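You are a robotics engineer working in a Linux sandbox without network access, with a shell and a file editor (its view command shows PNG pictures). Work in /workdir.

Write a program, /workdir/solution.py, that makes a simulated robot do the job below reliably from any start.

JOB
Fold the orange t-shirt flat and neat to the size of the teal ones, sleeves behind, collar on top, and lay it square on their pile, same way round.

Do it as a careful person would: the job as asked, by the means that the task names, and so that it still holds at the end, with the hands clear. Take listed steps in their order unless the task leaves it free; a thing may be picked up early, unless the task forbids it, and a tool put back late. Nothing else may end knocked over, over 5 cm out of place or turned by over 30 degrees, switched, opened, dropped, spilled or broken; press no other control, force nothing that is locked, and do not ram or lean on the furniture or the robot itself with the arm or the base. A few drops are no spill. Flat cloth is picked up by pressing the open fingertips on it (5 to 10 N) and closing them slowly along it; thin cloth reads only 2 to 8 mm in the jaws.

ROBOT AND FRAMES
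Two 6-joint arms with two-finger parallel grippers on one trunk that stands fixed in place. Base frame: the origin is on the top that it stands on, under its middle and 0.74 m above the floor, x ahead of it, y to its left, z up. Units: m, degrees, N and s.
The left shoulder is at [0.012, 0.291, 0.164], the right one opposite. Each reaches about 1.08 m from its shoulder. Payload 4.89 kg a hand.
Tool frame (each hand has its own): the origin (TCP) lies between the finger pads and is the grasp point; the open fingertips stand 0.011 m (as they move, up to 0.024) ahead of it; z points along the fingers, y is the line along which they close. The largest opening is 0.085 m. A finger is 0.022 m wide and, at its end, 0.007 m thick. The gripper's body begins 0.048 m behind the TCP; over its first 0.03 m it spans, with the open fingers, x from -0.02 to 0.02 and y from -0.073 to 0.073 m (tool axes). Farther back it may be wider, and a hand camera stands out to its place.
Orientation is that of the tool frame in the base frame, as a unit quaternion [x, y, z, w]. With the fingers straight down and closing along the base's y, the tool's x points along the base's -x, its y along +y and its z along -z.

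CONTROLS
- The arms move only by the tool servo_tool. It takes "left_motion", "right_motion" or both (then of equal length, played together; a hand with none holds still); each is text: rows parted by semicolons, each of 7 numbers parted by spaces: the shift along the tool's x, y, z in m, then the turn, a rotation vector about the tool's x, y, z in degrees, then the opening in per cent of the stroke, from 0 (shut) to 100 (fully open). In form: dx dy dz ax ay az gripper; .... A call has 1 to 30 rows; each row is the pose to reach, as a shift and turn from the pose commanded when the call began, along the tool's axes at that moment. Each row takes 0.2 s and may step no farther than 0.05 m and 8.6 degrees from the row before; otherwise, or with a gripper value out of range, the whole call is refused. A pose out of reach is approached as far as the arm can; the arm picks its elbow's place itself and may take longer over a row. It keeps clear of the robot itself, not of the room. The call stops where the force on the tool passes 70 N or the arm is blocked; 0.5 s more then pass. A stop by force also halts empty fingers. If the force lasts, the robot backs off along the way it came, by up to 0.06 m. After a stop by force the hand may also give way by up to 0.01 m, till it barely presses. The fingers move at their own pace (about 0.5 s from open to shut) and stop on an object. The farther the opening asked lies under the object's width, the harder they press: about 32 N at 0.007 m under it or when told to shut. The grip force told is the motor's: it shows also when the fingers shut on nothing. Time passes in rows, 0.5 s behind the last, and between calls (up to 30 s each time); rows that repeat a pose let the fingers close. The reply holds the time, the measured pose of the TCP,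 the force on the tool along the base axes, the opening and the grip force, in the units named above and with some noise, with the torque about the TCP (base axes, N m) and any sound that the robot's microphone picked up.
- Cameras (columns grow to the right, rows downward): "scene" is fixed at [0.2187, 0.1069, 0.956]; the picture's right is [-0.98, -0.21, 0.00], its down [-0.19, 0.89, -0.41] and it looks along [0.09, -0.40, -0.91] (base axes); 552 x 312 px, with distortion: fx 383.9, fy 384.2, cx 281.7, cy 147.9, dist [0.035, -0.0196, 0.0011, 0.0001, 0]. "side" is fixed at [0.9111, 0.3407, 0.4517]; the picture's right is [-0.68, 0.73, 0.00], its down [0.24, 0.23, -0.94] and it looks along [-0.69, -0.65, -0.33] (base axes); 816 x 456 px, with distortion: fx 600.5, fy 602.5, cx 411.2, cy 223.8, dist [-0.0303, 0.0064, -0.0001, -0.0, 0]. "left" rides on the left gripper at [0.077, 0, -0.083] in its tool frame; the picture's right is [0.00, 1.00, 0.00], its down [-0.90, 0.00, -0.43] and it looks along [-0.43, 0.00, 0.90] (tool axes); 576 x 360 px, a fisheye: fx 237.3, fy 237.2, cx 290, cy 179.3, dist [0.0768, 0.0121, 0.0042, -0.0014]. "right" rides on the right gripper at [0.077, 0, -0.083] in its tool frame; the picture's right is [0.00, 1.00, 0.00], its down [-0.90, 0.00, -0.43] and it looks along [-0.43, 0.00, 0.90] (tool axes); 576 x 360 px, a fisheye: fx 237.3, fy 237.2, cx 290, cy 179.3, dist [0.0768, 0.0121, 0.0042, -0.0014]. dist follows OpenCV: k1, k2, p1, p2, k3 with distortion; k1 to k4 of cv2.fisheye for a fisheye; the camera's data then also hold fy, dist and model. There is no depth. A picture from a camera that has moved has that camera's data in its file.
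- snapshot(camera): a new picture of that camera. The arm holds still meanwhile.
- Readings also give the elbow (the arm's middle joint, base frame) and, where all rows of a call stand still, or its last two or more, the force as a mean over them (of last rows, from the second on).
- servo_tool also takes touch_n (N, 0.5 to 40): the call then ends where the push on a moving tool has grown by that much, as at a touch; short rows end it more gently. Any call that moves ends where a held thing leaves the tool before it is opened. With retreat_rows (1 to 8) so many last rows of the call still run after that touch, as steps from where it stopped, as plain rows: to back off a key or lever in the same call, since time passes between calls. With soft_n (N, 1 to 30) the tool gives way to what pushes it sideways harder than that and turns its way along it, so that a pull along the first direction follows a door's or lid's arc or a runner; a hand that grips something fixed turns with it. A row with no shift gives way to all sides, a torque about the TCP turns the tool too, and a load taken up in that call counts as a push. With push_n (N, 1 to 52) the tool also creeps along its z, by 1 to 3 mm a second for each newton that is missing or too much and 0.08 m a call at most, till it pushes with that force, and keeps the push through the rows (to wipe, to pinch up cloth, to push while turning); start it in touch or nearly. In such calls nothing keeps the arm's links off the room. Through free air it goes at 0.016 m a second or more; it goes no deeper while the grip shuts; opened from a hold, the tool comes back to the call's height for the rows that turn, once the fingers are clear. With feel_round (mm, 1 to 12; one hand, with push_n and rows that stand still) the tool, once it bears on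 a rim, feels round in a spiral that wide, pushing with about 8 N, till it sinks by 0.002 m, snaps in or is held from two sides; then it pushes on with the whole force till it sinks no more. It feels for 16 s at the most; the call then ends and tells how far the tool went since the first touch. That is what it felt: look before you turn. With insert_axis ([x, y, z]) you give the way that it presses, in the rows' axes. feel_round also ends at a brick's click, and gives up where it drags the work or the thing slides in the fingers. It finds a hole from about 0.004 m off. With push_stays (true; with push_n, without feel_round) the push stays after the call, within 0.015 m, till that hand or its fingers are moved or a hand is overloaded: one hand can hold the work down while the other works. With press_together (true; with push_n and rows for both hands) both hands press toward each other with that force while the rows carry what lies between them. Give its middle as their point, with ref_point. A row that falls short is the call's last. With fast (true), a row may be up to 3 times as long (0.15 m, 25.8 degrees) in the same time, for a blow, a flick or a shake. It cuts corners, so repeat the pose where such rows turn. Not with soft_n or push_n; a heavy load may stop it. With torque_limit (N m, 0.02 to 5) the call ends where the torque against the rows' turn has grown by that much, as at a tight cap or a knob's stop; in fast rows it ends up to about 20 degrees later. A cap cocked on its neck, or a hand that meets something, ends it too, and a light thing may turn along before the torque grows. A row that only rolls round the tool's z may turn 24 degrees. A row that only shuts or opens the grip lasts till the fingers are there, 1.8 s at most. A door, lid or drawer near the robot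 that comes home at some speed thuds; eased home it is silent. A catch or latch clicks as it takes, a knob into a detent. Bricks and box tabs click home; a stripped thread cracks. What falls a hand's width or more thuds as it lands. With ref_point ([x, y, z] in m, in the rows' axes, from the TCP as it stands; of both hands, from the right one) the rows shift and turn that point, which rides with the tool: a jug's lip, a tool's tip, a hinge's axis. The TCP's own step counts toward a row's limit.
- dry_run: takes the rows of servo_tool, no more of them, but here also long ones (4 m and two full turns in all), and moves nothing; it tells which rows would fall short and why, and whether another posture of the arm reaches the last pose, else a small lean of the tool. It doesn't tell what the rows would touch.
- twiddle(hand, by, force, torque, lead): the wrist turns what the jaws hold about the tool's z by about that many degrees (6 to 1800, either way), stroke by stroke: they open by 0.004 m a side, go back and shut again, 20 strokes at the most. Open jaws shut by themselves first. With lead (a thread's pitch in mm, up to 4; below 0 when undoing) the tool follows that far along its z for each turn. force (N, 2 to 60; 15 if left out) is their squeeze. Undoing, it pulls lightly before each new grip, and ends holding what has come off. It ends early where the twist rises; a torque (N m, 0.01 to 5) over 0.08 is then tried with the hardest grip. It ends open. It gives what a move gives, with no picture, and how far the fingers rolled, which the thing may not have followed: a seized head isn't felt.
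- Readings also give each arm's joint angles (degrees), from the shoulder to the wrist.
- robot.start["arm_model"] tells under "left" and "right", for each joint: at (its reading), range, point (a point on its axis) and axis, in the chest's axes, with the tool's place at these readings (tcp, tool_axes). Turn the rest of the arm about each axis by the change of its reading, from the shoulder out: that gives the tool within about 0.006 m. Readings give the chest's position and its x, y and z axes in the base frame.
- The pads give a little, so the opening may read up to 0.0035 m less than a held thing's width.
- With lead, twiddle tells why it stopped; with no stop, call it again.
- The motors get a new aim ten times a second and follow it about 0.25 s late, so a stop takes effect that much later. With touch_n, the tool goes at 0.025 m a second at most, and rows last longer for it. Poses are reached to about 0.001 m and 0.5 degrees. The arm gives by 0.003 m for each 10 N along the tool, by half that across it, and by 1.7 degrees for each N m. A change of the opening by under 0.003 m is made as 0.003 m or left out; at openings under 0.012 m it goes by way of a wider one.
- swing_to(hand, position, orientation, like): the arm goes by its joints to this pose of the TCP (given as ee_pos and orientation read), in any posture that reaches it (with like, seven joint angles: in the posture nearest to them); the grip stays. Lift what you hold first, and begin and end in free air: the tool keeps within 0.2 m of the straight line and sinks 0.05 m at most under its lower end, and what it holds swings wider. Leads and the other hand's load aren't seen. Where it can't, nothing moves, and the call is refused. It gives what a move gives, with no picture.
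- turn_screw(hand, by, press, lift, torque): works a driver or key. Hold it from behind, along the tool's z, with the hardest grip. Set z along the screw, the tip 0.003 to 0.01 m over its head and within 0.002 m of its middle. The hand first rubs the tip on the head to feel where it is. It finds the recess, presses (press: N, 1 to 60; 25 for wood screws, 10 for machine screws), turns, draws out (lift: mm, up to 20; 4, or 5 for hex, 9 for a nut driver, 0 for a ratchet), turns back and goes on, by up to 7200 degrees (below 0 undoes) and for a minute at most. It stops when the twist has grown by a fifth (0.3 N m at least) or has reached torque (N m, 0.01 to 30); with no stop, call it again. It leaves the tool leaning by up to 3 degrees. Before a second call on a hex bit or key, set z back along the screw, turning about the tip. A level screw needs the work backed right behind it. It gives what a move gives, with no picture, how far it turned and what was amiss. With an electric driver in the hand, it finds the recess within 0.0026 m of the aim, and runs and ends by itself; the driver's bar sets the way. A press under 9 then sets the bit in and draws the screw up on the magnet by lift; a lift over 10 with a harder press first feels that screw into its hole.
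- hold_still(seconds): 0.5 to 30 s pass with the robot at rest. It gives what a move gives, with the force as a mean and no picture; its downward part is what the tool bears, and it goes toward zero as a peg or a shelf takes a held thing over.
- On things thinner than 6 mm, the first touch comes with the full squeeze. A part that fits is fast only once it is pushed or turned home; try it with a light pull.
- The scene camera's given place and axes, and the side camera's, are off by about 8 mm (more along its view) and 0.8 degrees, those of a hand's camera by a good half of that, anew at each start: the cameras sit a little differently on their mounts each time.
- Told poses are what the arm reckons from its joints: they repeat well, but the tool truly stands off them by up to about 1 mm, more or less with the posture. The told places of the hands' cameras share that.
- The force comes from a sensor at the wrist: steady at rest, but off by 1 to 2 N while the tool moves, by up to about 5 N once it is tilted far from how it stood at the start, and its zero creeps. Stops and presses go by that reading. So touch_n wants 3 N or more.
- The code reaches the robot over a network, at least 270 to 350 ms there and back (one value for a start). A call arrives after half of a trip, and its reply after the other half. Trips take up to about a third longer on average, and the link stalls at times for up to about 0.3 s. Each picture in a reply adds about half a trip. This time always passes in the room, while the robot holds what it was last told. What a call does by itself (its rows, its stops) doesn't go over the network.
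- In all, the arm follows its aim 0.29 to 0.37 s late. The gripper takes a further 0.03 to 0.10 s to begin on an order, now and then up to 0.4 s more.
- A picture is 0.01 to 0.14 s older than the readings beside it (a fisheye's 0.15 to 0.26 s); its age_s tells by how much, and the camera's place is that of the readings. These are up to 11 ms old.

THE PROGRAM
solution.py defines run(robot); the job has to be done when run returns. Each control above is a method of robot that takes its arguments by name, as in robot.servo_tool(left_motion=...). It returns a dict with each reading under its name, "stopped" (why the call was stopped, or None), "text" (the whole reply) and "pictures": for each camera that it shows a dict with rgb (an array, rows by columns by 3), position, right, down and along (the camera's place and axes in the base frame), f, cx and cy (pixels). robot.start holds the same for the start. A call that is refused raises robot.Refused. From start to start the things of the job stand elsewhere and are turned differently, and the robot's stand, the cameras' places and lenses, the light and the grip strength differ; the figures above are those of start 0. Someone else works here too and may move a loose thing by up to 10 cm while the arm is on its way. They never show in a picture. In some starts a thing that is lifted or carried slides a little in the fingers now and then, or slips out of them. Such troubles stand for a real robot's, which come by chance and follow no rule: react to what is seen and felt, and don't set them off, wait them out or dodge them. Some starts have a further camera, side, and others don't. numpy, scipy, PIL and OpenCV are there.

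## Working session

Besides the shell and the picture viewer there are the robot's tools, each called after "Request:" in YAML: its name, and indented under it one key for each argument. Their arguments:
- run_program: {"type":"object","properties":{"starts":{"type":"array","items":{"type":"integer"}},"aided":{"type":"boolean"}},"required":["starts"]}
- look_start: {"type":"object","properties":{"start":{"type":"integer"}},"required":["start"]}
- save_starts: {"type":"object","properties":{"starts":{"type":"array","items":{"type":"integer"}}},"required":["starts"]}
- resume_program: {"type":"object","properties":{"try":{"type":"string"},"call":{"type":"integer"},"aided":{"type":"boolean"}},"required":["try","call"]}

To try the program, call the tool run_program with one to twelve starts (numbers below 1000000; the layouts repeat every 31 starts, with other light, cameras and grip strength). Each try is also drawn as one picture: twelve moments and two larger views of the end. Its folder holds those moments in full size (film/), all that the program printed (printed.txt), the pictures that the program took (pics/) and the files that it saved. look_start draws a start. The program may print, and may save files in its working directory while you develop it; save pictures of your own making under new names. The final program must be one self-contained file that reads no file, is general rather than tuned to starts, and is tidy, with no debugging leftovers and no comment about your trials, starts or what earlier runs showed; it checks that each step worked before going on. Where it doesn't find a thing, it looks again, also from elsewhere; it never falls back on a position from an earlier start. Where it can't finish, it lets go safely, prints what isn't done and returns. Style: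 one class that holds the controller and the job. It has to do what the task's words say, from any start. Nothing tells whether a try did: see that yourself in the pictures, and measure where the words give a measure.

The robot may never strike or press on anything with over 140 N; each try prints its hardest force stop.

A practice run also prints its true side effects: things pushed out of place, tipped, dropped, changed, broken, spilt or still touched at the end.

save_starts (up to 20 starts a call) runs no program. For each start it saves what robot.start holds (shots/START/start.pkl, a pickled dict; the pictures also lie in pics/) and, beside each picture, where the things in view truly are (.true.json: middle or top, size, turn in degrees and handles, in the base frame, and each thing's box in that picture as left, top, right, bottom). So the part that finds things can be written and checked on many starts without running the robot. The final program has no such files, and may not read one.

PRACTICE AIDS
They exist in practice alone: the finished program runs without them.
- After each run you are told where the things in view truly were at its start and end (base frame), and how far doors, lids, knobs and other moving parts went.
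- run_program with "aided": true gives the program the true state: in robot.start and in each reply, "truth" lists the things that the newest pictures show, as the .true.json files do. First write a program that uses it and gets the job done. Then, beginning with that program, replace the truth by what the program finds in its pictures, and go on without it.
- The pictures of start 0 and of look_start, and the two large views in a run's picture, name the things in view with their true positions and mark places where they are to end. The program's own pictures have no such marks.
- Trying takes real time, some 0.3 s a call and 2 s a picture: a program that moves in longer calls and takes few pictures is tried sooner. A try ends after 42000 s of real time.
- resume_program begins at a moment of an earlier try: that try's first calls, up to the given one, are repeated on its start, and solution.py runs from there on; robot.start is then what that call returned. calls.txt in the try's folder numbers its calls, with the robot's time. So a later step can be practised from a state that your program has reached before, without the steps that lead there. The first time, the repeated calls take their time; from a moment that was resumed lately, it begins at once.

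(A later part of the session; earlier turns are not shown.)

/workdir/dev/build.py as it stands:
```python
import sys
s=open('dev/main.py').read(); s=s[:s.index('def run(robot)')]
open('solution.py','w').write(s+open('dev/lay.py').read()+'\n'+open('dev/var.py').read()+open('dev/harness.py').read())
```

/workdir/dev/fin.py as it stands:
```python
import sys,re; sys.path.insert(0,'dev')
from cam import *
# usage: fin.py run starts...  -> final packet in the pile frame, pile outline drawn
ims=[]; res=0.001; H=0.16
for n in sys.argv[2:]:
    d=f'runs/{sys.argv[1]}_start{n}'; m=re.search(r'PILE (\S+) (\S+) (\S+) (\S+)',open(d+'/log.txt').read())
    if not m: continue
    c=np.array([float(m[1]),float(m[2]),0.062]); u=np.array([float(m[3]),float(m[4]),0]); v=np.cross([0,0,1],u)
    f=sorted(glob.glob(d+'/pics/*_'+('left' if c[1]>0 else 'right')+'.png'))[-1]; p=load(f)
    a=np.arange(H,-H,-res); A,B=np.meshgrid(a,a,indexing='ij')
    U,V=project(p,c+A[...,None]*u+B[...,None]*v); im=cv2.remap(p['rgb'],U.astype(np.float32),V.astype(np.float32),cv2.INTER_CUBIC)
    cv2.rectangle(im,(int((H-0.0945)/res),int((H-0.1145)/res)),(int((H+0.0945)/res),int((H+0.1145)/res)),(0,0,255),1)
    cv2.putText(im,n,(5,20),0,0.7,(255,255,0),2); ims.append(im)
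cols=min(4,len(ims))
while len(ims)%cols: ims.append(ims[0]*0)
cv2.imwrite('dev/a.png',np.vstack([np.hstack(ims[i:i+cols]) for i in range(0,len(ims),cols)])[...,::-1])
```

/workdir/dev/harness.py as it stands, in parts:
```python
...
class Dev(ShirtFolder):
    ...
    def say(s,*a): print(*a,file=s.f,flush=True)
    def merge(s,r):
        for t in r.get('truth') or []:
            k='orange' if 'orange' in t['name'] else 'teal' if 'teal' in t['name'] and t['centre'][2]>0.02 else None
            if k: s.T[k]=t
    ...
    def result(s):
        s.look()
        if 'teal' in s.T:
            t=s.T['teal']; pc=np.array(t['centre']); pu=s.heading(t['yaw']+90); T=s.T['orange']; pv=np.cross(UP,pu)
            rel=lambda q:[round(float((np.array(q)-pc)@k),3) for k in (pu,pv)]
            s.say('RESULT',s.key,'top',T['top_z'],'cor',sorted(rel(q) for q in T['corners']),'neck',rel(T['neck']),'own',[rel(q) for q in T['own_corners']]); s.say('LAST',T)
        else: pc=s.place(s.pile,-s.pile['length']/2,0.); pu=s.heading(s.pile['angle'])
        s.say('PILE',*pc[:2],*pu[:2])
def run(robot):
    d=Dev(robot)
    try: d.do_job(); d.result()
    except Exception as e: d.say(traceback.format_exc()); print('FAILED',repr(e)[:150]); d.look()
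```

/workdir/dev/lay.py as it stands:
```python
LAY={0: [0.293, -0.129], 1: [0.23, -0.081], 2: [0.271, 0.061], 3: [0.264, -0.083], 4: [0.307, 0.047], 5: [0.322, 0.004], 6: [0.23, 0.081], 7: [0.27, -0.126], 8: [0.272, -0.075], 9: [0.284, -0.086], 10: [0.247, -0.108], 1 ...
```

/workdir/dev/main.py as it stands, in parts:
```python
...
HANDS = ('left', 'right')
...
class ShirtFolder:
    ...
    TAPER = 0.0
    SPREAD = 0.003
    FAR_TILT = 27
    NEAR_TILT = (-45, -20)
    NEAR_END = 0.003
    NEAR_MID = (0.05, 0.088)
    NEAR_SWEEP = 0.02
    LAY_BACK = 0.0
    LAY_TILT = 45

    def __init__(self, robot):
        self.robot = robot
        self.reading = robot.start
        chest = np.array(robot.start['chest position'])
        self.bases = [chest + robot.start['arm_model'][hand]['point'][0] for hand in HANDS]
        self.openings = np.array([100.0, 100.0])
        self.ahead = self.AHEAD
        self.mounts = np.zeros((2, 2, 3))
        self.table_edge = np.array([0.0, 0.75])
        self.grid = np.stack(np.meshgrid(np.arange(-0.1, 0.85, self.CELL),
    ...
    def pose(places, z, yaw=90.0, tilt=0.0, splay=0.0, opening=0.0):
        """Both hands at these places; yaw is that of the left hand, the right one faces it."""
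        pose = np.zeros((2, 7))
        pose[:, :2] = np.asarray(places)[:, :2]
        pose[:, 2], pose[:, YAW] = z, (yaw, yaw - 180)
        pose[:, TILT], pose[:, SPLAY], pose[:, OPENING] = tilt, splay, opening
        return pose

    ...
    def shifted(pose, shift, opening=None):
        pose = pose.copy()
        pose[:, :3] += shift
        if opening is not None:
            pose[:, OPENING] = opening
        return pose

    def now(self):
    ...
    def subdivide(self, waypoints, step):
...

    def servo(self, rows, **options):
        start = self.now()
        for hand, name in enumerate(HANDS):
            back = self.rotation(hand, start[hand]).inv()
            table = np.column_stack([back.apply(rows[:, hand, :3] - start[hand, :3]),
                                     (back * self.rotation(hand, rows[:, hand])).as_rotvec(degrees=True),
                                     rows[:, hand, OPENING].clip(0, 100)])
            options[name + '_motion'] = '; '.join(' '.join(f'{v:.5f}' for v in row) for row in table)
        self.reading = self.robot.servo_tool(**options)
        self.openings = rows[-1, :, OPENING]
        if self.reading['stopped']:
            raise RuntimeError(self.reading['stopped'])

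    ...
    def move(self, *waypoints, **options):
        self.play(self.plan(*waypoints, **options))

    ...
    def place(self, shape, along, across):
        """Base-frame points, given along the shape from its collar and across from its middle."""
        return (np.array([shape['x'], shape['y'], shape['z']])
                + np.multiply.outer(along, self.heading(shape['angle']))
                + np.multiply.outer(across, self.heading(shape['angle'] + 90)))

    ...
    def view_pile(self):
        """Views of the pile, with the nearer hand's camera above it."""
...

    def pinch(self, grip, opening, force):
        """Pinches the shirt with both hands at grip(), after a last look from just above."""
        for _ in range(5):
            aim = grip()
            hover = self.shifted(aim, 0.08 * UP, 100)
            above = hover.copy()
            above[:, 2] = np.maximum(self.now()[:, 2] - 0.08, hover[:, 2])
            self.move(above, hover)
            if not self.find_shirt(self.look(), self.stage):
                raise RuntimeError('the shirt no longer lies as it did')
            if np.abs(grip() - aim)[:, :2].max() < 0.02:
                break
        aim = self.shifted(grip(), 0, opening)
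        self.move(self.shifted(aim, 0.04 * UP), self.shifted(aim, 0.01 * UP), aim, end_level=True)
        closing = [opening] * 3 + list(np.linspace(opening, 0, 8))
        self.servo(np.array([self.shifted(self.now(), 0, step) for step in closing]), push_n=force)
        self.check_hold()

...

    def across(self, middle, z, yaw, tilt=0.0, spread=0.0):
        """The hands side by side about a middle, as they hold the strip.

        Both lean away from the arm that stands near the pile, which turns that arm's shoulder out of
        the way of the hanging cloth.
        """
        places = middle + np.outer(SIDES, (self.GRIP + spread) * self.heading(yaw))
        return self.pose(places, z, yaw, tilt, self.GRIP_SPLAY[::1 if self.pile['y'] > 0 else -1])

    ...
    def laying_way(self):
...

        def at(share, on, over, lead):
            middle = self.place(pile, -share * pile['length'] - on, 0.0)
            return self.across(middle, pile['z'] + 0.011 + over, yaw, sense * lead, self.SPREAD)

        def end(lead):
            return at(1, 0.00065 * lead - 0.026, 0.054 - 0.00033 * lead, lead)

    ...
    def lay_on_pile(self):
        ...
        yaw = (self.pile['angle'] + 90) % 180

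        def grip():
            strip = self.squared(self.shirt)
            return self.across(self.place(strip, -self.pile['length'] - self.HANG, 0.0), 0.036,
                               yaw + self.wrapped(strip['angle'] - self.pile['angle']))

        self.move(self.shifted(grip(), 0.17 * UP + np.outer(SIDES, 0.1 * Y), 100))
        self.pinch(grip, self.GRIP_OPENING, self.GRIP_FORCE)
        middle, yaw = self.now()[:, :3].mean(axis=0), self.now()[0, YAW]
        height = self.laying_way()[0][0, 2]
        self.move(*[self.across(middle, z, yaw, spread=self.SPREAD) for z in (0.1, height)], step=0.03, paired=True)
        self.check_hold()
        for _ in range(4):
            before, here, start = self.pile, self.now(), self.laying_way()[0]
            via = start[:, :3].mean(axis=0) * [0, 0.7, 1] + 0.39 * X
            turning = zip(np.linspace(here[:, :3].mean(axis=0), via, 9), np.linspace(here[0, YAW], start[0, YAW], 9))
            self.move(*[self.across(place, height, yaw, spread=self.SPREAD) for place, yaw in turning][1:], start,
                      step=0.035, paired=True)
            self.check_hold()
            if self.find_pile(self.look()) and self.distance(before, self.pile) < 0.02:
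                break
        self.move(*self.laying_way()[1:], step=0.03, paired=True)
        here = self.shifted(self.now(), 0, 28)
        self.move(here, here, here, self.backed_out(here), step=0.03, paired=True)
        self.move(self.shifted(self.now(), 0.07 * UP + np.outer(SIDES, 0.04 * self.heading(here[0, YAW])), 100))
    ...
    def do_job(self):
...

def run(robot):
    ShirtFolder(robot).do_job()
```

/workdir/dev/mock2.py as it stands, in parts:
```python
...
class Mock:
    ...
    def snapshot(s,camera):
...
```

View /workdir/runs/013_start39/film.png

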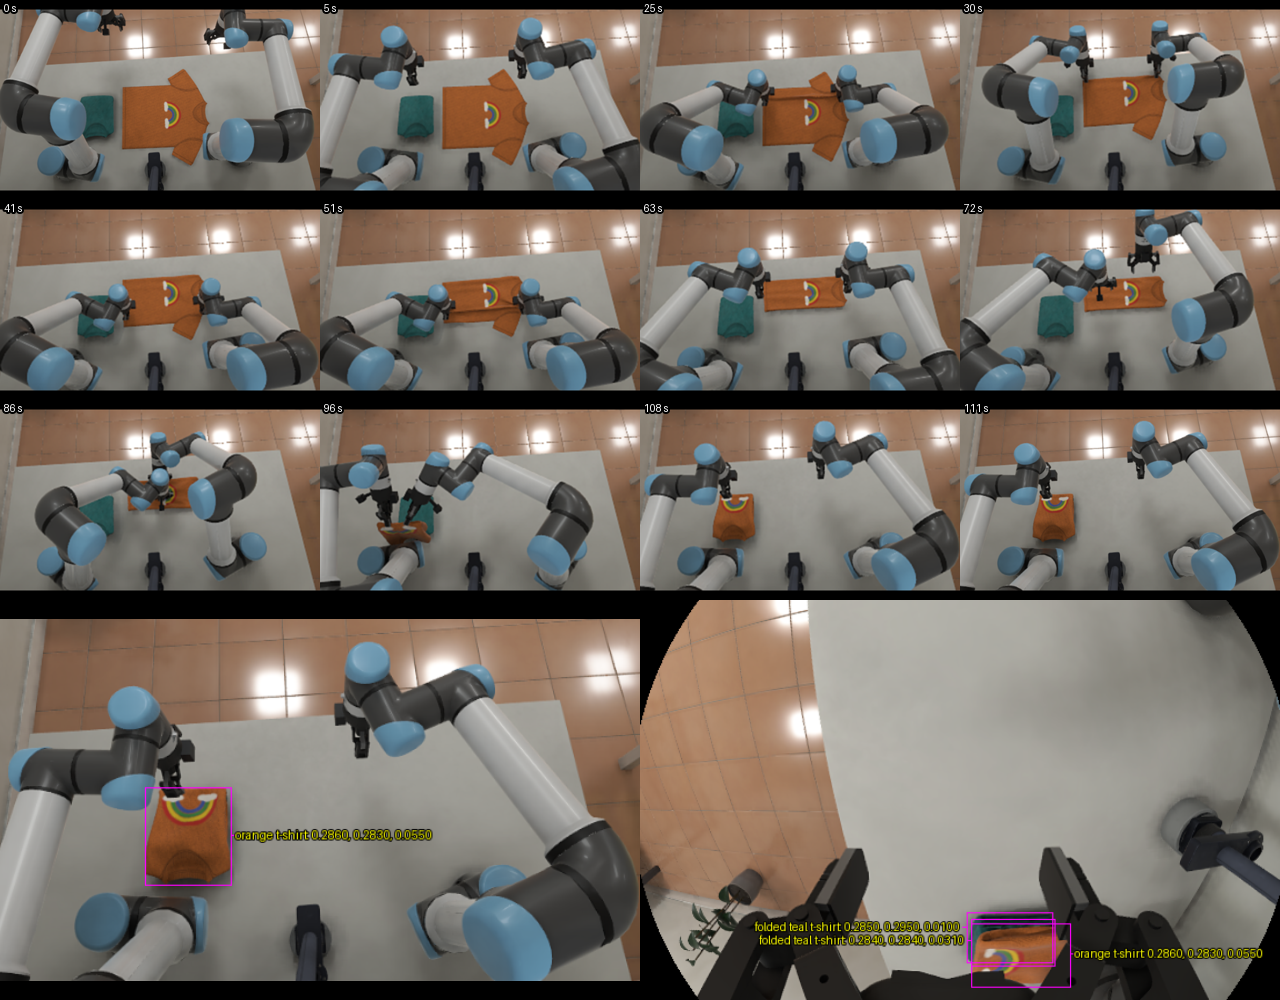

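```bash
cd /workdir; grep -h LAST runs/013_start{39,45,46}/log.txt; grep -E "^SHIRT strip|PILEFIT" -A1 runs/013_start39/log.txt | cut -c1-700; cat runs/013_start39/calls.txt | tr '\n' ';'; echo; cat dev/mock2.py
```

```text
LAST {'name': 'orange t-shirt', 'centre': [0.286, 0.283, 0.055], 'corners': [[0.176, 0.194, 0.048], [0.381, 0.192, 0.07], [0.395, 0.359, 0.062], [0.179, 0.388, 0.061]], 'top_z': 0.079, 'own_corners': [[0.195, 0.236, 0.043], [0.229, 0.322, 0.051], [0.211, 0.25, 0.057], [0.247, 0.319, 0.058]], 'lies_open': 0.3, 'neck': [0.167, 0.293, 0.042]}
LAST {'name': 'orange t-shirt', 'centre': [0.291, 0.314, 0.056], 'corners': [[0.155, 0.271, 0.046], [0.331, 0.187, 0.074], [0.425, 0.342, 0.06], [0.262, 0.465, 0.04]], 'top_z': 0.086, 'own_corners': [[0.194, 0.297, 0.057], [0.269, 0.397, 0.056], [0.221, 0.343, 0.049], [0.249, 0.344, 0.047]], 'lies_open': 0.32, 'neck': [0.189, 0.375, 0.039]}
LAST {'name': 'orange t-shirt', 'centre': [0.309, 0.377, 0.055], 'corners': [[0.175, 0.436, 0.051], [0.237, 0.254, 0.047], [0.427, 0.332, 0.074], [0.381, 0.487, 0.061]], 'top_z': 0.079, 'own_corners': [[0.244, 0.307, 0.044], [0.227, 0.382, 0.045], [0.255, 0.312, 0.057], [0.236, 0.4, 0.053]], 'lies_open': 0.29, 'neck': [0.197, 0.336, 0.043]}
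PILEFIT [0.287 0.284 0.029] 178.1 w0.183 l0.224 {'name': 'folded teal t-shirt', 'centre': [0.284, 0.284, 0.031], 'size': [0.189, 0.229, 0.021], 'yaw': 88.0, 'tilt': 0, 'foot_top_z': [0.021, 0.042]}
  t13.1 pinch [[0.373, 0.132, 0.109, 88.866, 0.488, -0.157], [0.366, -0.249, 0.109, -91.134, 0.164, 0.16]] w [0.0851, 0.0851] F [[0.0, 0.1, -0.3], [-0.1, -0.1, -0.1]]
--
SHIRT strip {'x': 0.399, 'y': -0.301, 'angle': -88.81, 'scale': 0.997, 'plus_hem': 0.087, 'plus_top': 0.077, 'minus_hem': 0.083, 'minus_top': 0.1, 'length': 0.446, 'z': 0.008} neck [ 0.399 -0.287]
TRUE {'name': 'orange t-shirt', 'centre': [0.389, -0.083, 0.007], 'corners': [[0.301, 0.143, 0.002], [0.302, -0.274, 0.015], [0.477, -0.271, 0.004], [0.479, 0.147, 0.002]], 'top_z': 0.022, 'own_corners': [[0.409, 0.146, 0.002], [0.369, 0.144, 0.002], [0.436, -0.202, 0.005], [0.324, -0.191, 0.001]], 'lies_open': 0.52, 'neck': [0.389, -0.282, 0.002]}
--
PILEFIT [0.285 0.282 0.029] 177.8 w0.184 l0.224 {'name': 'folded teal t-shirt', 'centre': [0.284, 0.284, 0.031], 'size': [0.189, 0.229, 0.021], 'yaw': 88.0, 'tilt': 0, 'foot_top_z': [0.021, 0.042]}
  t72.1 lay_on_pile [[0.352, 0.039, 0.205, 179.538, -0.455, -0.919], [0.428, -0.162, 0.206, -0.454, -0.35, 30.964]] w [0.0848, 0.0851] F [[0.5, 0.1, -0.1], [-0.9, -0.2, -2.0]]
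--
SHIRT strip {'x': 0.397, 'y': -0.292, 'angle': -88.085, 'scale': 0.997, 'plus_hem': 0.099, 'plus_top': 0.079, 'minus_hem': 0.074, 'minus_top': 0.095, 'length': 0.446, 'z': 0.008} neck [ 0.397 -0.278]
TRUE {'name': 'orange t-shirt', 'centre': [0.389, -0.083, 0.007], 'corners': [[0.301, 0.143, 0.002], [0.302, -0.274, 0.015], [0.477, -0.271, 0.004], [0.479, 0.147, 0.002]], 'top_z': 0.022, 'own_corners': [[0.409, 0.146, 0.002], [0.369, 0.144, 0.002], [0.436, -0.202, 0.005], [0.324, -0.191, 0.001]], 'lies_open': 0.52, 'neck': [0.389, -0.282, 0.002]}
1 0.2 s snapshot;2 0.8 s snapshot;3 4.8 s servo_tool;4 5.2 s snapshot;5 5.9 s snapshot;6 9.1 s servo_tool;7 9.4 s snapshot;8 10.0 s snapshot;9 13.1 s servo_tool;10 13.5 s snapshot;11 14.1 s snapshot;12 16.2 s servo_tool;13 24.9 s servo_tool;14 30.2 s servo_tool;15 32.3 s servo_tool;16 34.4 s servo_tool;17 34.9 s snapshot;18 35.4 s snapshot;19 37.7 s servo_tool;20 38.1 s snapshot;21 38.7 s snapshot;22 40.8 s servo_tool;23 51.1 s servo_tool;24 58.3 s servo_tool;25 60.7 s servo_tool;26 63.4 s servo_tool;27 63.7 s snapshot;28 64.3 s snapshot;29 66.6 s servo_tool;30 67.1 s snapshot;31 67.6 s snapshot;32 72.1 s servo_tool;33 74.3 s servo_tool;34 74.7 s snapshot;35 75.3 s snapshot;36 77.4 s servo_tool;37 86.0 s servo_tool;38 90.5 s servo_tool;39 96.3 s servo_tool;40 96.7 s snapshot;41 97.3 s snapshot;42 101.5 s servo_tool;43 103.8 s servo_tool;44 105.3 s servo_tool;45 108.0 s servo_tool;46 108.4 s snapshot;47 109.0 s snapshot;48 109.8 s snapshot;49 110.4 s snapshot;
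# synthetic robot + renderer for main.py
import sys,time,pickle,json,traceback; sys.path.insert(0,'dev')
from main import *
from t1 import truth0,frame0
class Mock:
    class Refused(Exception): pass
    def __init__(s,n,pile=None):
        s.start=pickle.load(open(f'shots/{n}/start.pkl','rb')); s.st=dict(s.start); s.calls=0; s.snaps=0; s.F=ShirtFolder(s); s.pinches=0; s.hold=False; s.log=[]
        o,u,v=frame0(n); t=o+0.447*u; s.shirt=dict(x=t[0],y=t[1],z=0.004,angle=np.degrees(np.arctan2(u[1],u[0])),scale=1,length=1,**dict.fromkeys(s.F.CUTS,1.0))
        from piles import PILES; q=pile or PILES[n]; T=dict(centre=[q[0],q[1],0.031],yaw=q[2]); a=T['yaw']+90; c=np.array(T['centre'])+0.11*s.F.heading(a); s.rev=c[1]<0
        s.pile=dict(x=c[0],y=c[1],z=0.031,angle=a,scale=1,length=0.221,**dict.fromkeys(s.F.CUTS,0.09)); s.rays={}
    def servo_tool(s,**kw):
        s.calls+=1
        for h in HANDS:
            rows=np.array([[float(x) for x in r.split()] for r in kw[h+'_motion'].split(';')]); assert len(rows)<=30
            prev=np.zeros(7)
            for r in rows:
                assert np.linalg.norm(r[:3]-prev[:3])<=0.05,r; assert np.degrees((Rotation.from_rotvec(prev[3:6],degrees=True).inv()*Rotation.from_rotvec(r[3:6],degrees=True)).magnitude())<=8.6; prev=r
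            R=Rotation.from_quat(s.st[h+'_orientation']); s.st[h+'_ee_pos']=np.array(s.st[h+'_ee_pos'])+R.apply(r[:3]); s.st[h+'_orientation']=list((R*Rotation.from_rotvec(r[3:6],degrees=True)).as_quat()); s.st[h+'_grip_width']=max(r[6]*0.00085,0.0032)
        s.st['t']+=0.2*len(rows)+0.9; P=np.array([s.st[h+'_ee_pos'] for h in HANDS])
        if 'push_n' in kw:
            s.pinches+=1; s.hold=True; F=s.F; rel=P-F.place(s.shirt,0.,0.); s.al=rel@F.heading(s.shirt['angle']); s.ac=rel@F.heading(s.shirt['angle']+90); s.log.append(np.round(np.c_[s.al,s.ac],3).tolist())
            for h in HANDS: s.st[h+'_ee_pos'][2]-=0.008
        elif s.hold and r[6]>10:
            s.hold=False; side='plus' if s.ac[0]>0 else 'minus'
            if s.pinches<3: s.shirt.update({side+'_hem':abs(s.ac[s.al.argmin()]),side+'_top':abs(s.ac[s.al.argmax()])},length=0.447)
            if s.pinches==1:
                a=90*np.sign(s.F.heading(s.shirt['angle'])[1]); k=s.al.argmax(); s.shirt.update(angle=a,x=P[k,0]-0.02-abs(s.ac[k]),y=P[k,1]-np.sign(a)*s.al[k])
            if s.pinches==3: s.shirt=dict(s.pile,z=0.06)
        return dict(s.st)
    def snapshot(s,camera):
        p=dict(s.start['pictures'][camera]); R=Rotation.from_quat(s.st[camera+'_orientation'])
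        p['position']=s.st[camera+'_ee_pos']+R.apply([0.077,0,-0.083]); ax=R.apply([[0,1,0],[-0.902,0,-0.431],[-0.431,0,0.902]]); p['right'],p['down'],p['along']=ax; s.snaps+=1
        v=dict(p,hand=0,axes=ax); im=np.full(p['rgb'].shape,150,np.uint8)
        def poly(P,c):
            a,b,_=s.F.project(v,P); cv2.fillPoly(im,[np.int32(np.c_[a,b]*8)],c,cv2.LINE_AA,3)
        rect=lambda x0,x1,y0,y1:np.vstack([np.linspace(a,b,60) for a,b in zip(*(lambda q:(q,np.roll(q,-1,0)))(np.array([(x0,y0,0),(x1,y0,0),(x1,y1,0),(x0,y1,0)])))])
        if not s.rev: poly(rect(0.6,1.5,-1.2,1.2),(150,110,90))
        poly(s.F.outline(s.pile),(30,140,140)); poly(s.F.place(s.pile,np.array([-.045,-.05,-.05,-.045]),np.array([-.03,-.03,.03,.03])),(15,90,90))
        if not s.hold: poly(s.F.outline(s.shirt),(200,100,40))
        p['rgb']=im; return dict(s.st,pictures={camera:p})
class F(ShirtFolder):
    def why(s,rows):
        out=[]
        for hand in (0,1):
            c,r,st=s.skeleton(hand,rows[:,hand]); mast=np.linspace((0.0, 0.0, 0.05), (-0.2, 0.0, 0.9), 18)
            room=dict(reach=0.8-st,behind=(c[...,0]-r).min(-1)-s.BEHIND,ahead=s.ahead-(c[...,0]+r).max(-1),own=s.gap(c[:,:17],r[:17],c[:,-21:],r[-21:])-0.05,mast=s.gap(c,r,mast,np.full(18,.025))-.025,other=s.gap(c,r,s.skeleton(1-hand,rows[:,1-hand])[0],r)-0.036)
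            out+=[(round(float(v.min()),3),k,hand,int(v.argmin()),len(rows),np.round(rows[v.argmin(),hand,:6],2).tolist()) for k,v in room.items()]
        return min(out)
    def lean_clear(s,rows,*a):
        r=super().lean_clear(rows,*a)
        if s.least_slack(r)<-0.001: print('   ',[f.name for f in traceback.extract_stack()[-4:-3]],s.why(r))
        return r
    def play(s,rows,**o):
        k=s.least_slack(rows)
        if 0: print('   slack %.3f in'%k,[f.name for f in traceback.extract_stack()[-4:-1]],np.round(rows[-1,:,:6],2).tolist())
        if s.robot.hold and s.robot.pinches==3 and rows[-1,0,2]<0.15 and rows[0,0,2]>0.2: print('  lay',[np.round(rows[k,:,4:6]).astype(int).tolist() for k in (0,len(rows)//2,-1)],end=' ')
        super().play(rows,**o)
if __name__=='__main__':
    for n in map(int,sys.argv[1:]):
        m=Mock(n); f=F(m); t=time.time()
        try: f.do_job(); e='ok'
        except RuntimeError as x: e=str(x)+str([q.name for q in traceback.extract_tb(x.__traceback__)])
        print(n,e,'t %.0f calls %d snaps %d cpu %.0f'%(m.st['t'],m.calls,m.snaps,time.time()-t))
```

```bash
cd /workdir; cp dev/main.py dev/main_v13.py; python3 - <<'E'
s=open('dev/main.py').read()
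def rep(a,b):
    global s
    assert s.count(a)==1,(s.count(a),a)
    s=s.replace(a,b)
rep("    LAY_TILT = 45\n","    LAY_TILT = 45\n    CLOSE_UP = 5\n    CLOSE_END = 0\n")
rep('''    def pinch(self, grip, opening, force):
        """Pinches the shirt with both hands at grip(), after a last look from just above."""''','''    def pinch(self, grip, opening, force, refine=True):
        """Pinches the shirt with both hands at grip(), after a last look from just above.

        Without refine that look only tells whether the shirt still lies where it did.
        """''')
rep("        aim = self.shifted(grip(), 0, opening)\n","        aim = self.shifted(grip() if refine else aim, 0, opening)\n")
rep("self.pinch(grip, self.GRIP_OPENING, self.GRIP_FORCE)","self.pinch(grip, self.GRIP_OPENING, self.GRIP_FORCE, refine=False)")
rep("def across(self, middle, z, yaw, tilt=0.0, spread=0.0):","def across(self, middle, z, yaw, tilt=0.0, spread=0.0, close=0.0):")
rep("return self.pose(places, z, yaw, tilt, self.GRIP_SPLAY[::1 if self.pile['y'] > 0 else -1])","return self.pose(places, z, yaw, tilt, np.add(self.GRIP_SPLAY[::1 if self.pile['y'] > 0 else -1], close))")
rep("def at(share, on, over, lead):","def at(share, on, over, lead, close=self.CLOSE_UP):")
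rep("yaw, sense * lead, self.SPREAD)","yaw, sense * lead, self.SPREAD, close)")
rep("return at(1, 0.00065 * lead - 0.026, 0.054 - 0.00033 * lead, lead)","return at(1, 0.00052 * lead - 0.016 if sense > 0 else 0.00055 * lead - 0.012, 0.054 - 0.00033 * lead, lead, self.CLOSE_END)")
rep("self.move(*[self.across(middle, z, yaw, spread=self.SPREAD) for z in (0.1, height)], step=0.03, paired=True)","self.move(self.across(middle, 0.1, yaw, spread=self.SPREAD),\n                  self.across(middle, height, yaw, spread=self.SPREAD, close=self.CLOSE_UP), step=0.03, paired=True)")
rep("self.across(place, height, yaw, spread=self.SPREAD) for","self.across(place, height, yaw, spread=self.SPREAD, close=self.CLOSE_UP) for")
rep('''    def servo(self, rows, **options):
        start = self.now()
        for hand, name in enumerate(HANDS):
''','''    def servo(self, rows, hands=(0, 1), **options):
        start = self.now()
        for hand in hands:
''')
rep("options[name + '_motion']","options[HANDS[hand] + '_motion']")
rep("        if self.reading['stopped']:\n","        if self.reading['stopped'] and 'touch_n' not in options:\n")
open('dev/main.py','w').write(s)

h=open('dev/harness.py').read()
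h=h.replace("def run(robot):",'''    def side(s):
        if 'side' in s.robot.start['pictures']: s.merge(s.robot.snapshot(camera='side'))
    def pat(s):
        P=s.pile; near=int(P['y']<0); yaw=(P['angle']+90)%180
        for v in (-0.05,0.0,0.05):
            p=s.now(); p[near]=s.pose([s.place(P,-P['length']+0.018,v)]*2,0.115,yaw,opening=30)[near]
            s.move(p); q=s.now(); q[near,2]-=0.05
            s.servo(s.subdivide([q],0.02),hands=(near,),touch_n=6); s.say('PAT',s.now()[near,2],s.reading['stopped'])
            s.move(p)
        s.view_pile()
def run(robot):''')
h=h.replace("try: d.do_job(); d.result()","try:\n        d.do_job(); d.side(); d.result()\n        if getattr(d,'PAT',0): d.pat(); d.side(); d.result()")
open('dev/harness.py','w').write(h)
E
cat > dev/var.py <<'E'
VAR={0:dict(CLOSE_UP=5,PAT=1),5:dict(CLOSE_UP=5,CLOSE_END=5,PAT=1),8:dict(CLOSE_UP=8,PAT=1),14:dict(CLOSE_UP=8,CLOSE_END=4),1:dict(CLOSE_UP=5,GRIP=0.05),3:dict(CLOSE_UP=8,GRIP=0.05,PAT=1),7:dict(CLOSE_UP=11,GRIP=0.05),9:dict(CLOSE_UP=8,GRIP=0.056),11:dict(CLOSE_UP=12,GRIP=0.056),12:dict(CLOSE_UP=3),2:dict(CLOSE_UP=5),4:dict(CLOSE_UP=8)}
E
python3 dev/build.py; cd /workdir; timeout 550 python3 dev/mock2.py 0 2 7; python3 -c "print([k+31*(100+7*i) for i,k in enumerate([0,5,8,14,1,3,7,9,11,12,2,4])])"
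```

```text
  lay [[[45, 2], [45, 35]], [[45, 2], [45, 35]], [[45, -3], [45, 30]]] 0 ok t 66 calls 25 snaps 22 cpu 10
  lay [[[0, 35], [0, 2]], [[19, 34], [19, 1]], [[55, 22], [55, -3]]] 2 ok t 66 calls 25 snaps 22 cpu 9
  lay [[[45, 2], [45, 35]], [[35, 2], [35, 35]], [[25, -3], [25, 30]]] 7 ok t 67 calls 25 snaps 22 cpu 11
[3100, 3322, 3542, 3765, 3969, 4188, 4409, 4628, 4847, 5065, 5272, 5491]
```

```bash
cd /workdir; sed -i 's/0.00052 \* lead - 0.016 if sense > 0 else 0.00055 \* lead - 0.012/0.00058 * lead - 0.0185/' dev/main.py; grep -n "0.00058" dev/main.py; python3 dev/build.py
```

```text
675:            return at(1, 0.00058 * lead - 0.0185, 0.054 - 0.00033 * lead, lead, self.CLOSE_END)
```

Request:
run_program:
  starts: [3100,3322,3542,3765,3969,4188,4409,4628,4847,5065,5272,5491]
  aided: true

```text
start 3100: the program ran to its end; ended at 122 s after 65 calls; force stops 0; side effects: none; picture: runs/016_start3100/film.png
truly, at the start (base frame, m): orange t-shirt middle [0.293, -0.129, 0.002], its own corners (two of the hem, then the upper outer ends) [[0.388, 0.14, 0.002], [0.068, 0.047, 0.002], [0.083, -0.309, 0.003], [0.567, -0.168, 0.003]], the middle of its top edge [0.349, -0.324, 0.002], 100% lying open
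truly, at the end (base frame, m): orange t-shirt middle [0.293, 0.314, 0.056], its own corners (two of the hem, then the upper outer ends) [[0.231, 0.239, 0.045], [0.205, 0.338, 0.049], [0.243, 0.259, 0.075], [0.234, 0.334, 0.05]], the middle of its top edge [0.196, 0.29, 0.045], 27% lying open; folded teal t-shirt middle [0.276, 0.313, 0.031], turned 104.0 degrees; folded teal t-shirt middle [0.274, 0.315, 0.01], turned 101.0 degrees

start 3322: the program ran to its end; ended at 134 s after 68 calls; force stops 0; side effects: none; picture: runs/016_start3322/film.png
truly, at the start (base frame, m): orange t-shirt middle [0.322, 0.004, 0.002], its own corners (two of the hem, then the upper outer ends) [[0.497, 0.229, 0.002], [0.164, 0.242, 0.002], [0.065, -0.1, 0.002], [0.568, -0.118, 0.002]], the middle of its top edge [0.314, -0.199, 0.002], 100% lying open; folded teal t-shirt middle [0.303, 0.432, 0.031], turned 77.0 degrees; folded teal t-shirt middle [0.307, 0.442, 0.01], turned 74.0 degrees
truly, at the end (base frame, m): orange t-shirt middle [0.319, 0.427, 0.054], its own corners (two of the hem, then the upper outer ends) [[0.208, 0.407, 0.047], [0.24, 0.477, 0.051], [0.265, 0.398, 0.057], [0.288, 0.472, 0.058]], the middle of its top edge [0.21, 0.454, 0.043], 28% lying open; folded teal t-shirt middle [0.304, 0.432, 0.031], turned 77.0 degrees; folded teal t-shirt middle [0.307, 0.442, 0.01], turned 74.0 degrees

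start 3542: the program ran to its end; ended at 126 s after 65 calls; force stops 0; side effects: none; picture: runs/016_start3542/film.png
truly, at the start (base frame, m): orange t-shirt middle [0.272, -0.075, 0.002], its own corners (two of the hem, then the upper outer ends) [[0.444, 0.152, 0.002], [0.112, 0.161, 0.002], [0.017, -0.183, 0.003], [0.521, -0.196, 0.003]], the middle of its top edge [0.267, -0.278, 0.002], 100% lying open; folded teal t-shirt middle [0.284, 0.284, 0.031], turned 88.0 degrees; folded teal t-shirt middle [0.285, 0.295, 0.01], turned 86.0 degrees
truly, at the end (base frame, m): orange t-shirt middle [0.298, 0.282, 0.055], its own corners (two of the hem, then the upper outer ends) [[0.204, 0.225, 0.046], [0.226, 0.31, 0.053], [0.25, 0.242, 0.06], [0.251, 0.274, 0.05]], the middle of its top edge [0.189, 0.293, 0.043], 28% lying open; folded teal t-shirt middle [0.284, 0.284, 0.031], turned 88.0 degrees; folded teal t-shirt middle [0.285, 0.295, 0.01], turned 86.0 degrees

start 3765: the program ran to its end; ended at 113 s after 51 calls; force stops 0; side effects: none; picture: runs/016_start3765/film.png
truly, at the start (base frame, m): orange t-shirt middle [0.319, -0.108, 0.002], its own corners (two of the hem, then the upper outer ends) [[0.499, 0.113, 0.002], [0.166, 0.133, 0.002], [0.06, -0.208, 0.003], [0.564, -0.237, 0.003]], the middle of its top edge [0.307, -0.311, 0.002], 100% lying open; folded teal t-shirt middle [0.29, 0.316, 0.031], turned 62.0 degrees; folded teal t-shirt middle [0.296, 0.318, 0.01], turned 59.0 degrees
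truly, at the end (base frame, m): orange t-shirt middle [0.299, 0.305, 0.059], its own corners (two of the hem, then the upper outer ends) [[0.205, 0.292, 0.045], [0.258, 0.357, 0.066], [0.236, 0.291, 0.068], [0.279, 0.341, 0.059]], the middle of its top edge [0.205, 0.361, 0.043], 28% lying open; folded teal t-shirt middle [0.29, 0.316, 0.031], turned 62.0 degrees; folded teal t-shirt middle [0.296, 0.318, 0.01], turned 59.0 degrees

start 3969: the program ran to its end; ended at 114 s after 51 calls; force stops 0; side effects: none; picture: runs/016_start3969/film.png
truly, at the start (base frame, m): orange t-shirt middle [0.23, -0.081, 0.002], its own corners (two of the hem, then the upper outer ends) [[0.44, 0.112, 0.002], [0.114, 0.179, 0.002], [-0.041, -0.142, 0.003], [0.453, -0.244, 0.003]], the middle of its top edge [0.189, -0.28, 0.002], 100% lying open; folded teal t-shirt middle [0.366, 0.353, 0.031], turned 64.0 degrees; folded teal t-shirt middle [0.373, 0.355, 0.01], turned 61.0 degrees
truly, at the end (base frame, m): orange t-shirt middle [0.376, 0.348, 0.057], its own corners (two of the hem, then the upper outer ends) [[0.296, 0.361, 0.05], [0.331, 0.416, 0.052], [0.304, 0.351, 0.064], [0.35, 0.384, 0.048]], the middle of its top edge [0.282, 0.399, 0.043], 29% lying open; folded teal t-shirt middle [0.366, 0.353, 0.031], turned 64.0 degrees; folded teal t-shirt middle [0.373, 0.355, 0.01], turned 61.0 degrees

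start 4188: the program ran to its end; ended at 127 s after 65 calls; force stops 0; side effects: none; picture: runs/016_start4188/film.png
truly, at the start (base frame, m): orange t-shirt middle [0.264, -0.083, 0.002], its own corners (two of the hem, then the upper outer ends) [[0.46, 0.125, 0.002], [0.129, 0.168, 0.002], [-0.001, -0.164, 0.003], [0.499, -0.23, 0.003]], the middle of its top edge [0.238, -0.284, 0.002], 100% lying open; folded teal t-shirt middle [0.386, 0.345, 0.031], turned 83.0 degrees; folded teal t-shirt middle [0.389, 0.36, 0.01], turned 80.0 degrees
truly, at the end (base frame, m): orange t-shirt middle [0.399, 0.342, 0.055], its own corners (two of the hem, then the upper outer ends) [[0.298, 0.327, 0.05], [0.332, 0.373, 0.058], [0.341, 0.299, 0.062], [0.354, 0.351, 0.061]], the middle of its top edge [0.291, 0.359, 0.043], 28% lying open; folded teal t-shirt middle [0.386, 0.345, 0.031], turned 83.0 degrees; folded teal t-shirt middle [0.389, 0.36, 0.01], turned 80.0 degrees

start 4409: the program ran to its end; ended at 109 s after 50 calls; force stops 0; side effects: none; picture: runs/016_start4409/film.png
truly, at the start (base frame, m): orange t-shirt middle [0.27, -0.126, 0.002], its own corners (two of the hem, then the upper outer ends) [[0.503, 0.039, 0.002], [0.188, 0.147, 0.002], [-0.006, -0.152, 0.003], [0.471, -0.316, 0.003]], the middle of its top edge [0.204, -0.318, 0.002], 100% lying open; folded teal t-shirt middle [0.424, 0.332, 0.031], turned 106.0 degrees; folded teal t-shirt middle [0.422, 0.335, 0.01], turned 104.0 degrees
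truly, at the end (base frame, m): orange t-shirt middle [0.431, 0.332, 0.057], its own corners (two of the hem, then the upper outer ends) [[0.353, 0.256, 0.049], [0.358, 0.333, 0.058], [0.381, 0.279, 0.064], [0.391, 0.312, 0.048]], the middle of its top edge [0.323, 0.307, 0.043], 28% lying open; folded teal t-shirt middle [0.424, 0.332, 0.031], turned 106.0 degrees; folded teal t-shirt middle [0.422, 0.335, 0.01], turned 104.0 degrees

start 4628: the program ran to its end; ended at 111 s after 50 calls; force stops 0; side effects: none; picture: runs/016_start4628/film.png
truly, at the start (base frame, m): orange t-shirt middle [0.284, -0.086, 0.002], its own corners (two of the hem, then the upper outer ends) [[0.422, 0.163, 0.002], [0.091, 0.124, 0.002], [0.047, -0.229, 0.003], [0.548, -0.171, 0.003]], the middle of its top edge [0.307, -0.288, 0.002], 100% lying open; folded teal t-shirt middle [0.329, 0.274, 0.031], turned 114.0 degrees; folded teal t-shirt middle [0.327, 0.283, 0.01], turned 111.0 degrees
truly, at the end (base frame, m): orange t-shirt middle [0.339, 0.278, 0.055], its own corners (two of the hem, then the upper outer ends) [[0.267, 0.198, 0.045], [0.248, 0.27, 0.054], [0.304, 0.217, 0.061], [0.297, 0.256, 0.046]], the middle of its top edge [0.233, 0.24, 0.043], 28% lying open; folded teal t-shirt middle [0.329, 0.274, 0.031], turned 114.0 degrees; folded teal t-shirt middle [0.327, 0.283, 0.01], turned 111.0 degrees

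start 4847: the program ran to its end; ended at 105 s after 50 calls; force stops 0; side effects: none; picture: runs/016_start4847/film.png
truly, at the start (base frame, m): orange t-shirt middle [0.233, -0.059, 0.002], its own corners (two of the hem, then the upper outer ends) [[0.405, 0.168, 0.002], [0.073, 0.177, 0.002], [-0.022, -0.167, 0.003], [0.482, -0.18, 0.003]], the middle of its top edge [0.228, -0.262, 0.002], 100% lying open; folded teal t-shirt middle [0.346, 0.378, 0.031], turned 79.0 degrees; folded teal t-shirt middle [0.349, 0.39, 0.01], turned 76.0 degrees
truly, at the end (base frame, m): orange t-shirt middle [0.357, 0.378, 0.055], its own corners (two of the hem, then the upper outer ends) [[0.267, 0.379, 0.052], [0.276, 0.427, 0.053], [0.288, 0.353, 0.063], [0.303, 0.419, 0.061]], the middle of its top edge [0.252, 0.407, 0.043], 28% lying open; folded teal t-shirt middle [0.346, 0.378, 0.031], turned 79.0 degrees; folded teal t-shirt middle [0.349, 0.39, 0.01], turned 76.0 degrees

start 5065: the program ran to its end; ended at 108 s after 50 calls; force stops 0; side effects: none; picture: runs/016_start5065/film.png
truly, at the start (base frame, m): orange t-shirt middle [0.233, -0.099, 0.002], its own corners (two of the hem, then the upper outer ends) [[0.433, 0.104, 0.002], [0.104, 0.155, 0.002], [-0.034, -0.173, 0.003], [0.465, -0.251, 0.003]], the middle of its top edge [0.202, -0.299, 0.002], 100% lying open; folded teal t-shirt middle [0.356, 0.303, 0.031], turned 80.0 degrees
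truly, at the end (base frame, m): orange t-shirt middle [0.365, 0.301, 0.057], its own corners (two of the hem, then the upper outer ends) [[0.269, 0.253, 0.043], [0.294, 0.357, 0.047], [0.295, 0.277, 0.065], [0.321, 0.311, 0.047]], the middle of its top edge [0.261, 0.322, 0.043], 28% lying open; folded teal t-shirt middle [0.356, 0.303, 0.031], turned 80.0 degrees; folded teal t-shirt middle [0.36, 0.316, 0.01], turned 77.0 degrees

start 5272: the program ran to its end; ended at 113 s after 50 calls; force stops 0; side effects: none; picture: runs/016_start5272/film.png
truly, at the start (base frame, m): orange t-shirt middle [0.271, 0.061, 0.002], its own corners (two of the hem, then the upper outer ends) [[0.094, -0.162, 0.002], [0.427, -0.178, 0.002], [0.529, 0.164, 0.003], [0.025, 0.186, 0.002]], the middle of its top edge [0.281, 0.264, 0.002], 100% lying open
truly, at the end (base frame, m): orange t-shirt middle [0.258, -0.351, 0.057], its own corners (two of the hem, then the upper outer ends) [[0.3, -0.286, 0.048], [0.341, -0.337, 0.051], [0.261, -0.323, 0.055], [0.332, -0.35, 0.063]], the middle of its top edge [0.373, -0.297, 0.051], 30% lying open; folded teal t-shirt middle [0.275, -0.342, 0.031], turned -61.0 degrees; folded teal t-shirt middle [0.278, -0.353, 0.01], turned -64.0 degrees

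start 5491: the program ran to its end; ended at 107 s after 50 calls; force stops 0; side effects: none; picture: runs/016_start5491/film.png
truly, at the start (base frame, m): orange t-shirt middle [0.307, 0.047, 0.002], its own corners (two of the hem, then the upper outer ends) [[0.147, -0.189, 0.002], [0.48, -0.18, 0.002], [0.556, 0.169, 0.003], [0.051, 0.155, 0.003]], the middle of its top edge [0.301, 0.25, 0.002], 100% lying open; folded teal t-shirt middle [0.309, -0.362, 0.031], turned -110.0 degrees
truly, at the end (base frame, m): orange t-shirt middle [0.295, -0.358, 0.057], its own corners (two of the hem, then the upper outer ends) [[0.376, -0.356, 0.055], [0.348, -0.44, 0.054], [0.343, -0.365, 0.053], [0.325, -0.424, 0.068]], the middle of its top edge [0.413, -0.389, 0.043], 29% lying open; folded teal t-shirt middle [0.309, -0.362, 0.031], turned -110.0 degrees; folded teal t-shirt middle [0.304, -0.366, 0.01], turned -113.0 degrees
```

```bash
cd /workdir; S="3100 3322 3542 3765 3969 4188 4409 4628 4847 5065 5272 5491"; python3 dev/st.py 016 $S | sed 's/far flap.*| hem/hem/'; python3 dev/fin.py 016 $S; for n in 3100 3322 3542 4188; do grep -E "^RESULT|^PAT" runs/016_start$n/log.txt | cut -c1-130; done; ls runs/016_start*/pics/*side.png
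```

```text
3100 hem w 174 flaps n/f  70  67 top  95  78 sleeve n/f 134 159 z  22 | fold u -112 -109 v -80  83 top v -97  97 neck  86   0 W 163 194 hemsep 102 z 0.083
3322 hem w 173 flaps n/f  67  70 top  87  81 sleeve n/f 136 153 z  22 | fold u -111 -111 v -86  82 top v -98  95 neck  98  -1 W 168 193 hemsep  75 z 0.078
3542 hem w 177 flaps n/f  63  69 top  85  80 sleeve n/f 142 151 z  25 | fold u -109 -110 v -86  85 top v -101  87 neck  96  -8 W 171 188 hemsep  86 z 0.083
3765 hem w 176 flaps n/f  66  69 top  86  88 sleeve n/f 141 150 z  25 | fold u -114 -103 v -81  93 top v -83  99 neck  96   0 W 174 182 hemsep  82 z 0.083
3969 hem w 180 flaps n/f  69  67 top  88  87 sleeve n/f 135 137 z  23 | fold u -111 -104 v -83  90 top v -112  85 neck  96  -5 W 173 197 hemsep  64 z 0.079
4188 hem w 176 flaps n/f  76  70 top  86  90 sleeve n/f 150 150 z  21 | fold u -115 -109 v -85  85 top v -94  96 neck  98  -2 W 170 190 hemsep  49 z 0.077
4409 hem w 178 flaps n/f  68  70 top  87  79 sleeve n/f 129 149 z  23 | fold u -101 -103 v -87  88 top v -104  96 neck 104  -4 W 175 200 hemsep  72 z 0.077
4628 hem w 175 flaps n/f  69  71 top  78  87 sleeve n/f 142 149 z  23 | fold u -113 -109 v -81  82 top v -100  91 neck 102  -8 W 163 191 hemsep  73 z 0.077
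4847 hem w 173 flaps n/f  72  69 top  88  87 sleeve n/f 146 155 z  22 | fold u -115 -112 v -81  76 top v -97  96 neck  98 -11 W 157 193 hemsep  49 z 0.076
5065 hem w 170 flaps n/f  66  70 top  87  80 sleeve n/f 126 152 z  23 | fold u -110 -103 v -84  84 top v -107  96 neck  97  -2 W 168 203 hemsep 106 z 0.082
5272 hem w 179 flaps n/f  58  70 top  88  88 sleeve n/f 126 154 z  23 | fold u -115 -117 v -90  90 top v -94  94 neck 108  -8 W 180 188 hemsep  65 z 0.084
5491 hem w 162 flaps n/f  57  70 top  83  88 sleeve n/f 151 153 z  22 | fold u -101 -115 v -88  79 top v -81  90 neck 107  10 W 167 171 hemsep  89 z 0.08
RESULT 0 top 0.083 cor [[-0.112, -0.08], [-0.109, 0.083], [0.086, -0.097], [0.086, 0.097]] neck [0.086, 0.0] own [[0.063, 0.061], 
PAT 0.0744 stopped in row 3 (left hand): the force on the tool changed by as much as was asked; the commanded pose now lies on the
PAT 0.0699 stopped in row 3 (left hand): the force on the tool changed by as much as was asked; the commanded pose now lies on the
PAT 0.0739 stopped in row 3 (left hand): the force on the tool changed by as much as was asked; the commanded pose now lies on the
RESULT 0 top 0.082 cor [[-0.114, -0.082], [-0.113, 0.085], [0.082, 0.099], [0.085, -0.096]] neck [0.083, 0.003] own [[0.062, 0.061
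RESULT 5 top 0.078 cor [[-0.111, -0.086], [-0.111, 0.082], [0.085, -0.098], [0.087, 0.095]] neck [0.098, -0.001] own [[0.088, 0.04
PAT 0.0739 stopped in row 3 (left hand): the force on the tool changed by as much as was asked; the commanded pose now lies on the
PAT 0.0697 stopped in row 3 (left hand): the force on the tool changed by as much as was asked; the commanded pose now lies on the
PAT 0.0743 stopped in row 3 (left hand): the force on the tool changed by as much as was asked; the commanded pose now lies on the
RESULT 5 top 0.076 cor [[-0.114, 0.084], [-0.111, -0.086], [0.085, -0.097], [0.085, 0.095]] neck [0.097, -0.0] own [[0.088, 0.046]
RESULT 8 top 0.083 cor [[-0.11, 0.085], [-0.109, -0.086], [0.088, -0.101], [0.091, 0.087]] neck [0.096, -0.008] own [[0.078, 0.062
PAT 0.0735 stopped in row 3 (left hand): the force on the tool changed by as much as was asked; the commanded pose now lies on the
PAT 0.0694 stopped in row 3 (left hand): the force on the tool changed by as much as was asked; the commanded pose now lies on the
PAT 0.0733 stopped in row 3 (left hand): the force on the tool changed by as much as was asked; the commanded pose now lies on the
RESULT 8 top 0.083 cor [[-0.113, 0.084], [-0.112, -0.087], [0.088, -0.099], [0.089, 0.087]] neck [0.095, -0.006] own [[0.078, 0.06
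RESULT 3 top 0.077 cor [[-0.115, -0.085], [-0.109, 0.085], [0.088, 0.096], [0.091, -0.094]] neck [0.098, -0.002] own [[0.085, 0.02
PAT 0.0746 stopped in row 3 (left hand): the force on the tool changed by as much as was asked; the commanded pose now lies on the
PAT 0.0703 stopped in row 3 (left hand): the force on the tool changed by as much as was asked; the commanded pose now lies on the
PAT 0.0745 stopped in row 3 (left hand): the force on the tool changed by as much as was asked; the commanded pose now lies on the
RESULT 3 top 0.077 cor [[-0.116, -0.086], [-0.112, 0.085], [0.086, 0.096], [0.09, -0.095]] neck [0.096, -0.002] own [[0.085, 0.029
runs/016_start3100/pics/000_side.png
runs/016_start3100/pics/061_side.png
runs/016_start3100/pics/079_side.png
runs/016_start3322/pics/000_side.png
runs/016_start3322/pics/064_side.png
runs/016_start3322/pics/083_side.png
runs/016_start3542/pics/000_side.png
runs/016_start3542/pics/061_side.png
runs/016_start3542/pics/080_side.png
runs/016_start3765/pics/000_side.png
runs/016_start3765/pics/064_side.png
runs/016_start3969/pics/000_side.png
runs/016_start3969/pics/063_side.png
runs/016_start4188/pics/000_side.png
runs/016_start4188/pics/062_side.png
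runs/016_start4188/pics/081_side.png
runs/016_start4409/pics/000_side.png
runs/016_start4409/pics/062_side.png
runs/016_start4628/pics/000_side.png
runs/016_start4628/pics/061_side.png
runs/016_start4847/pics/000_side.png
runs/016_start4847/pics/061_side.png
runs/016_start5065/pics/000_side.png
runs/016_start5065/pics/061_side.png
runs/016_start5272/pics/000_side.png
runs/016_start5272/pics/063_side.png
runs/016_start5491/pics/000_side.png
runs/016_start5491/pics/061_side.png
```

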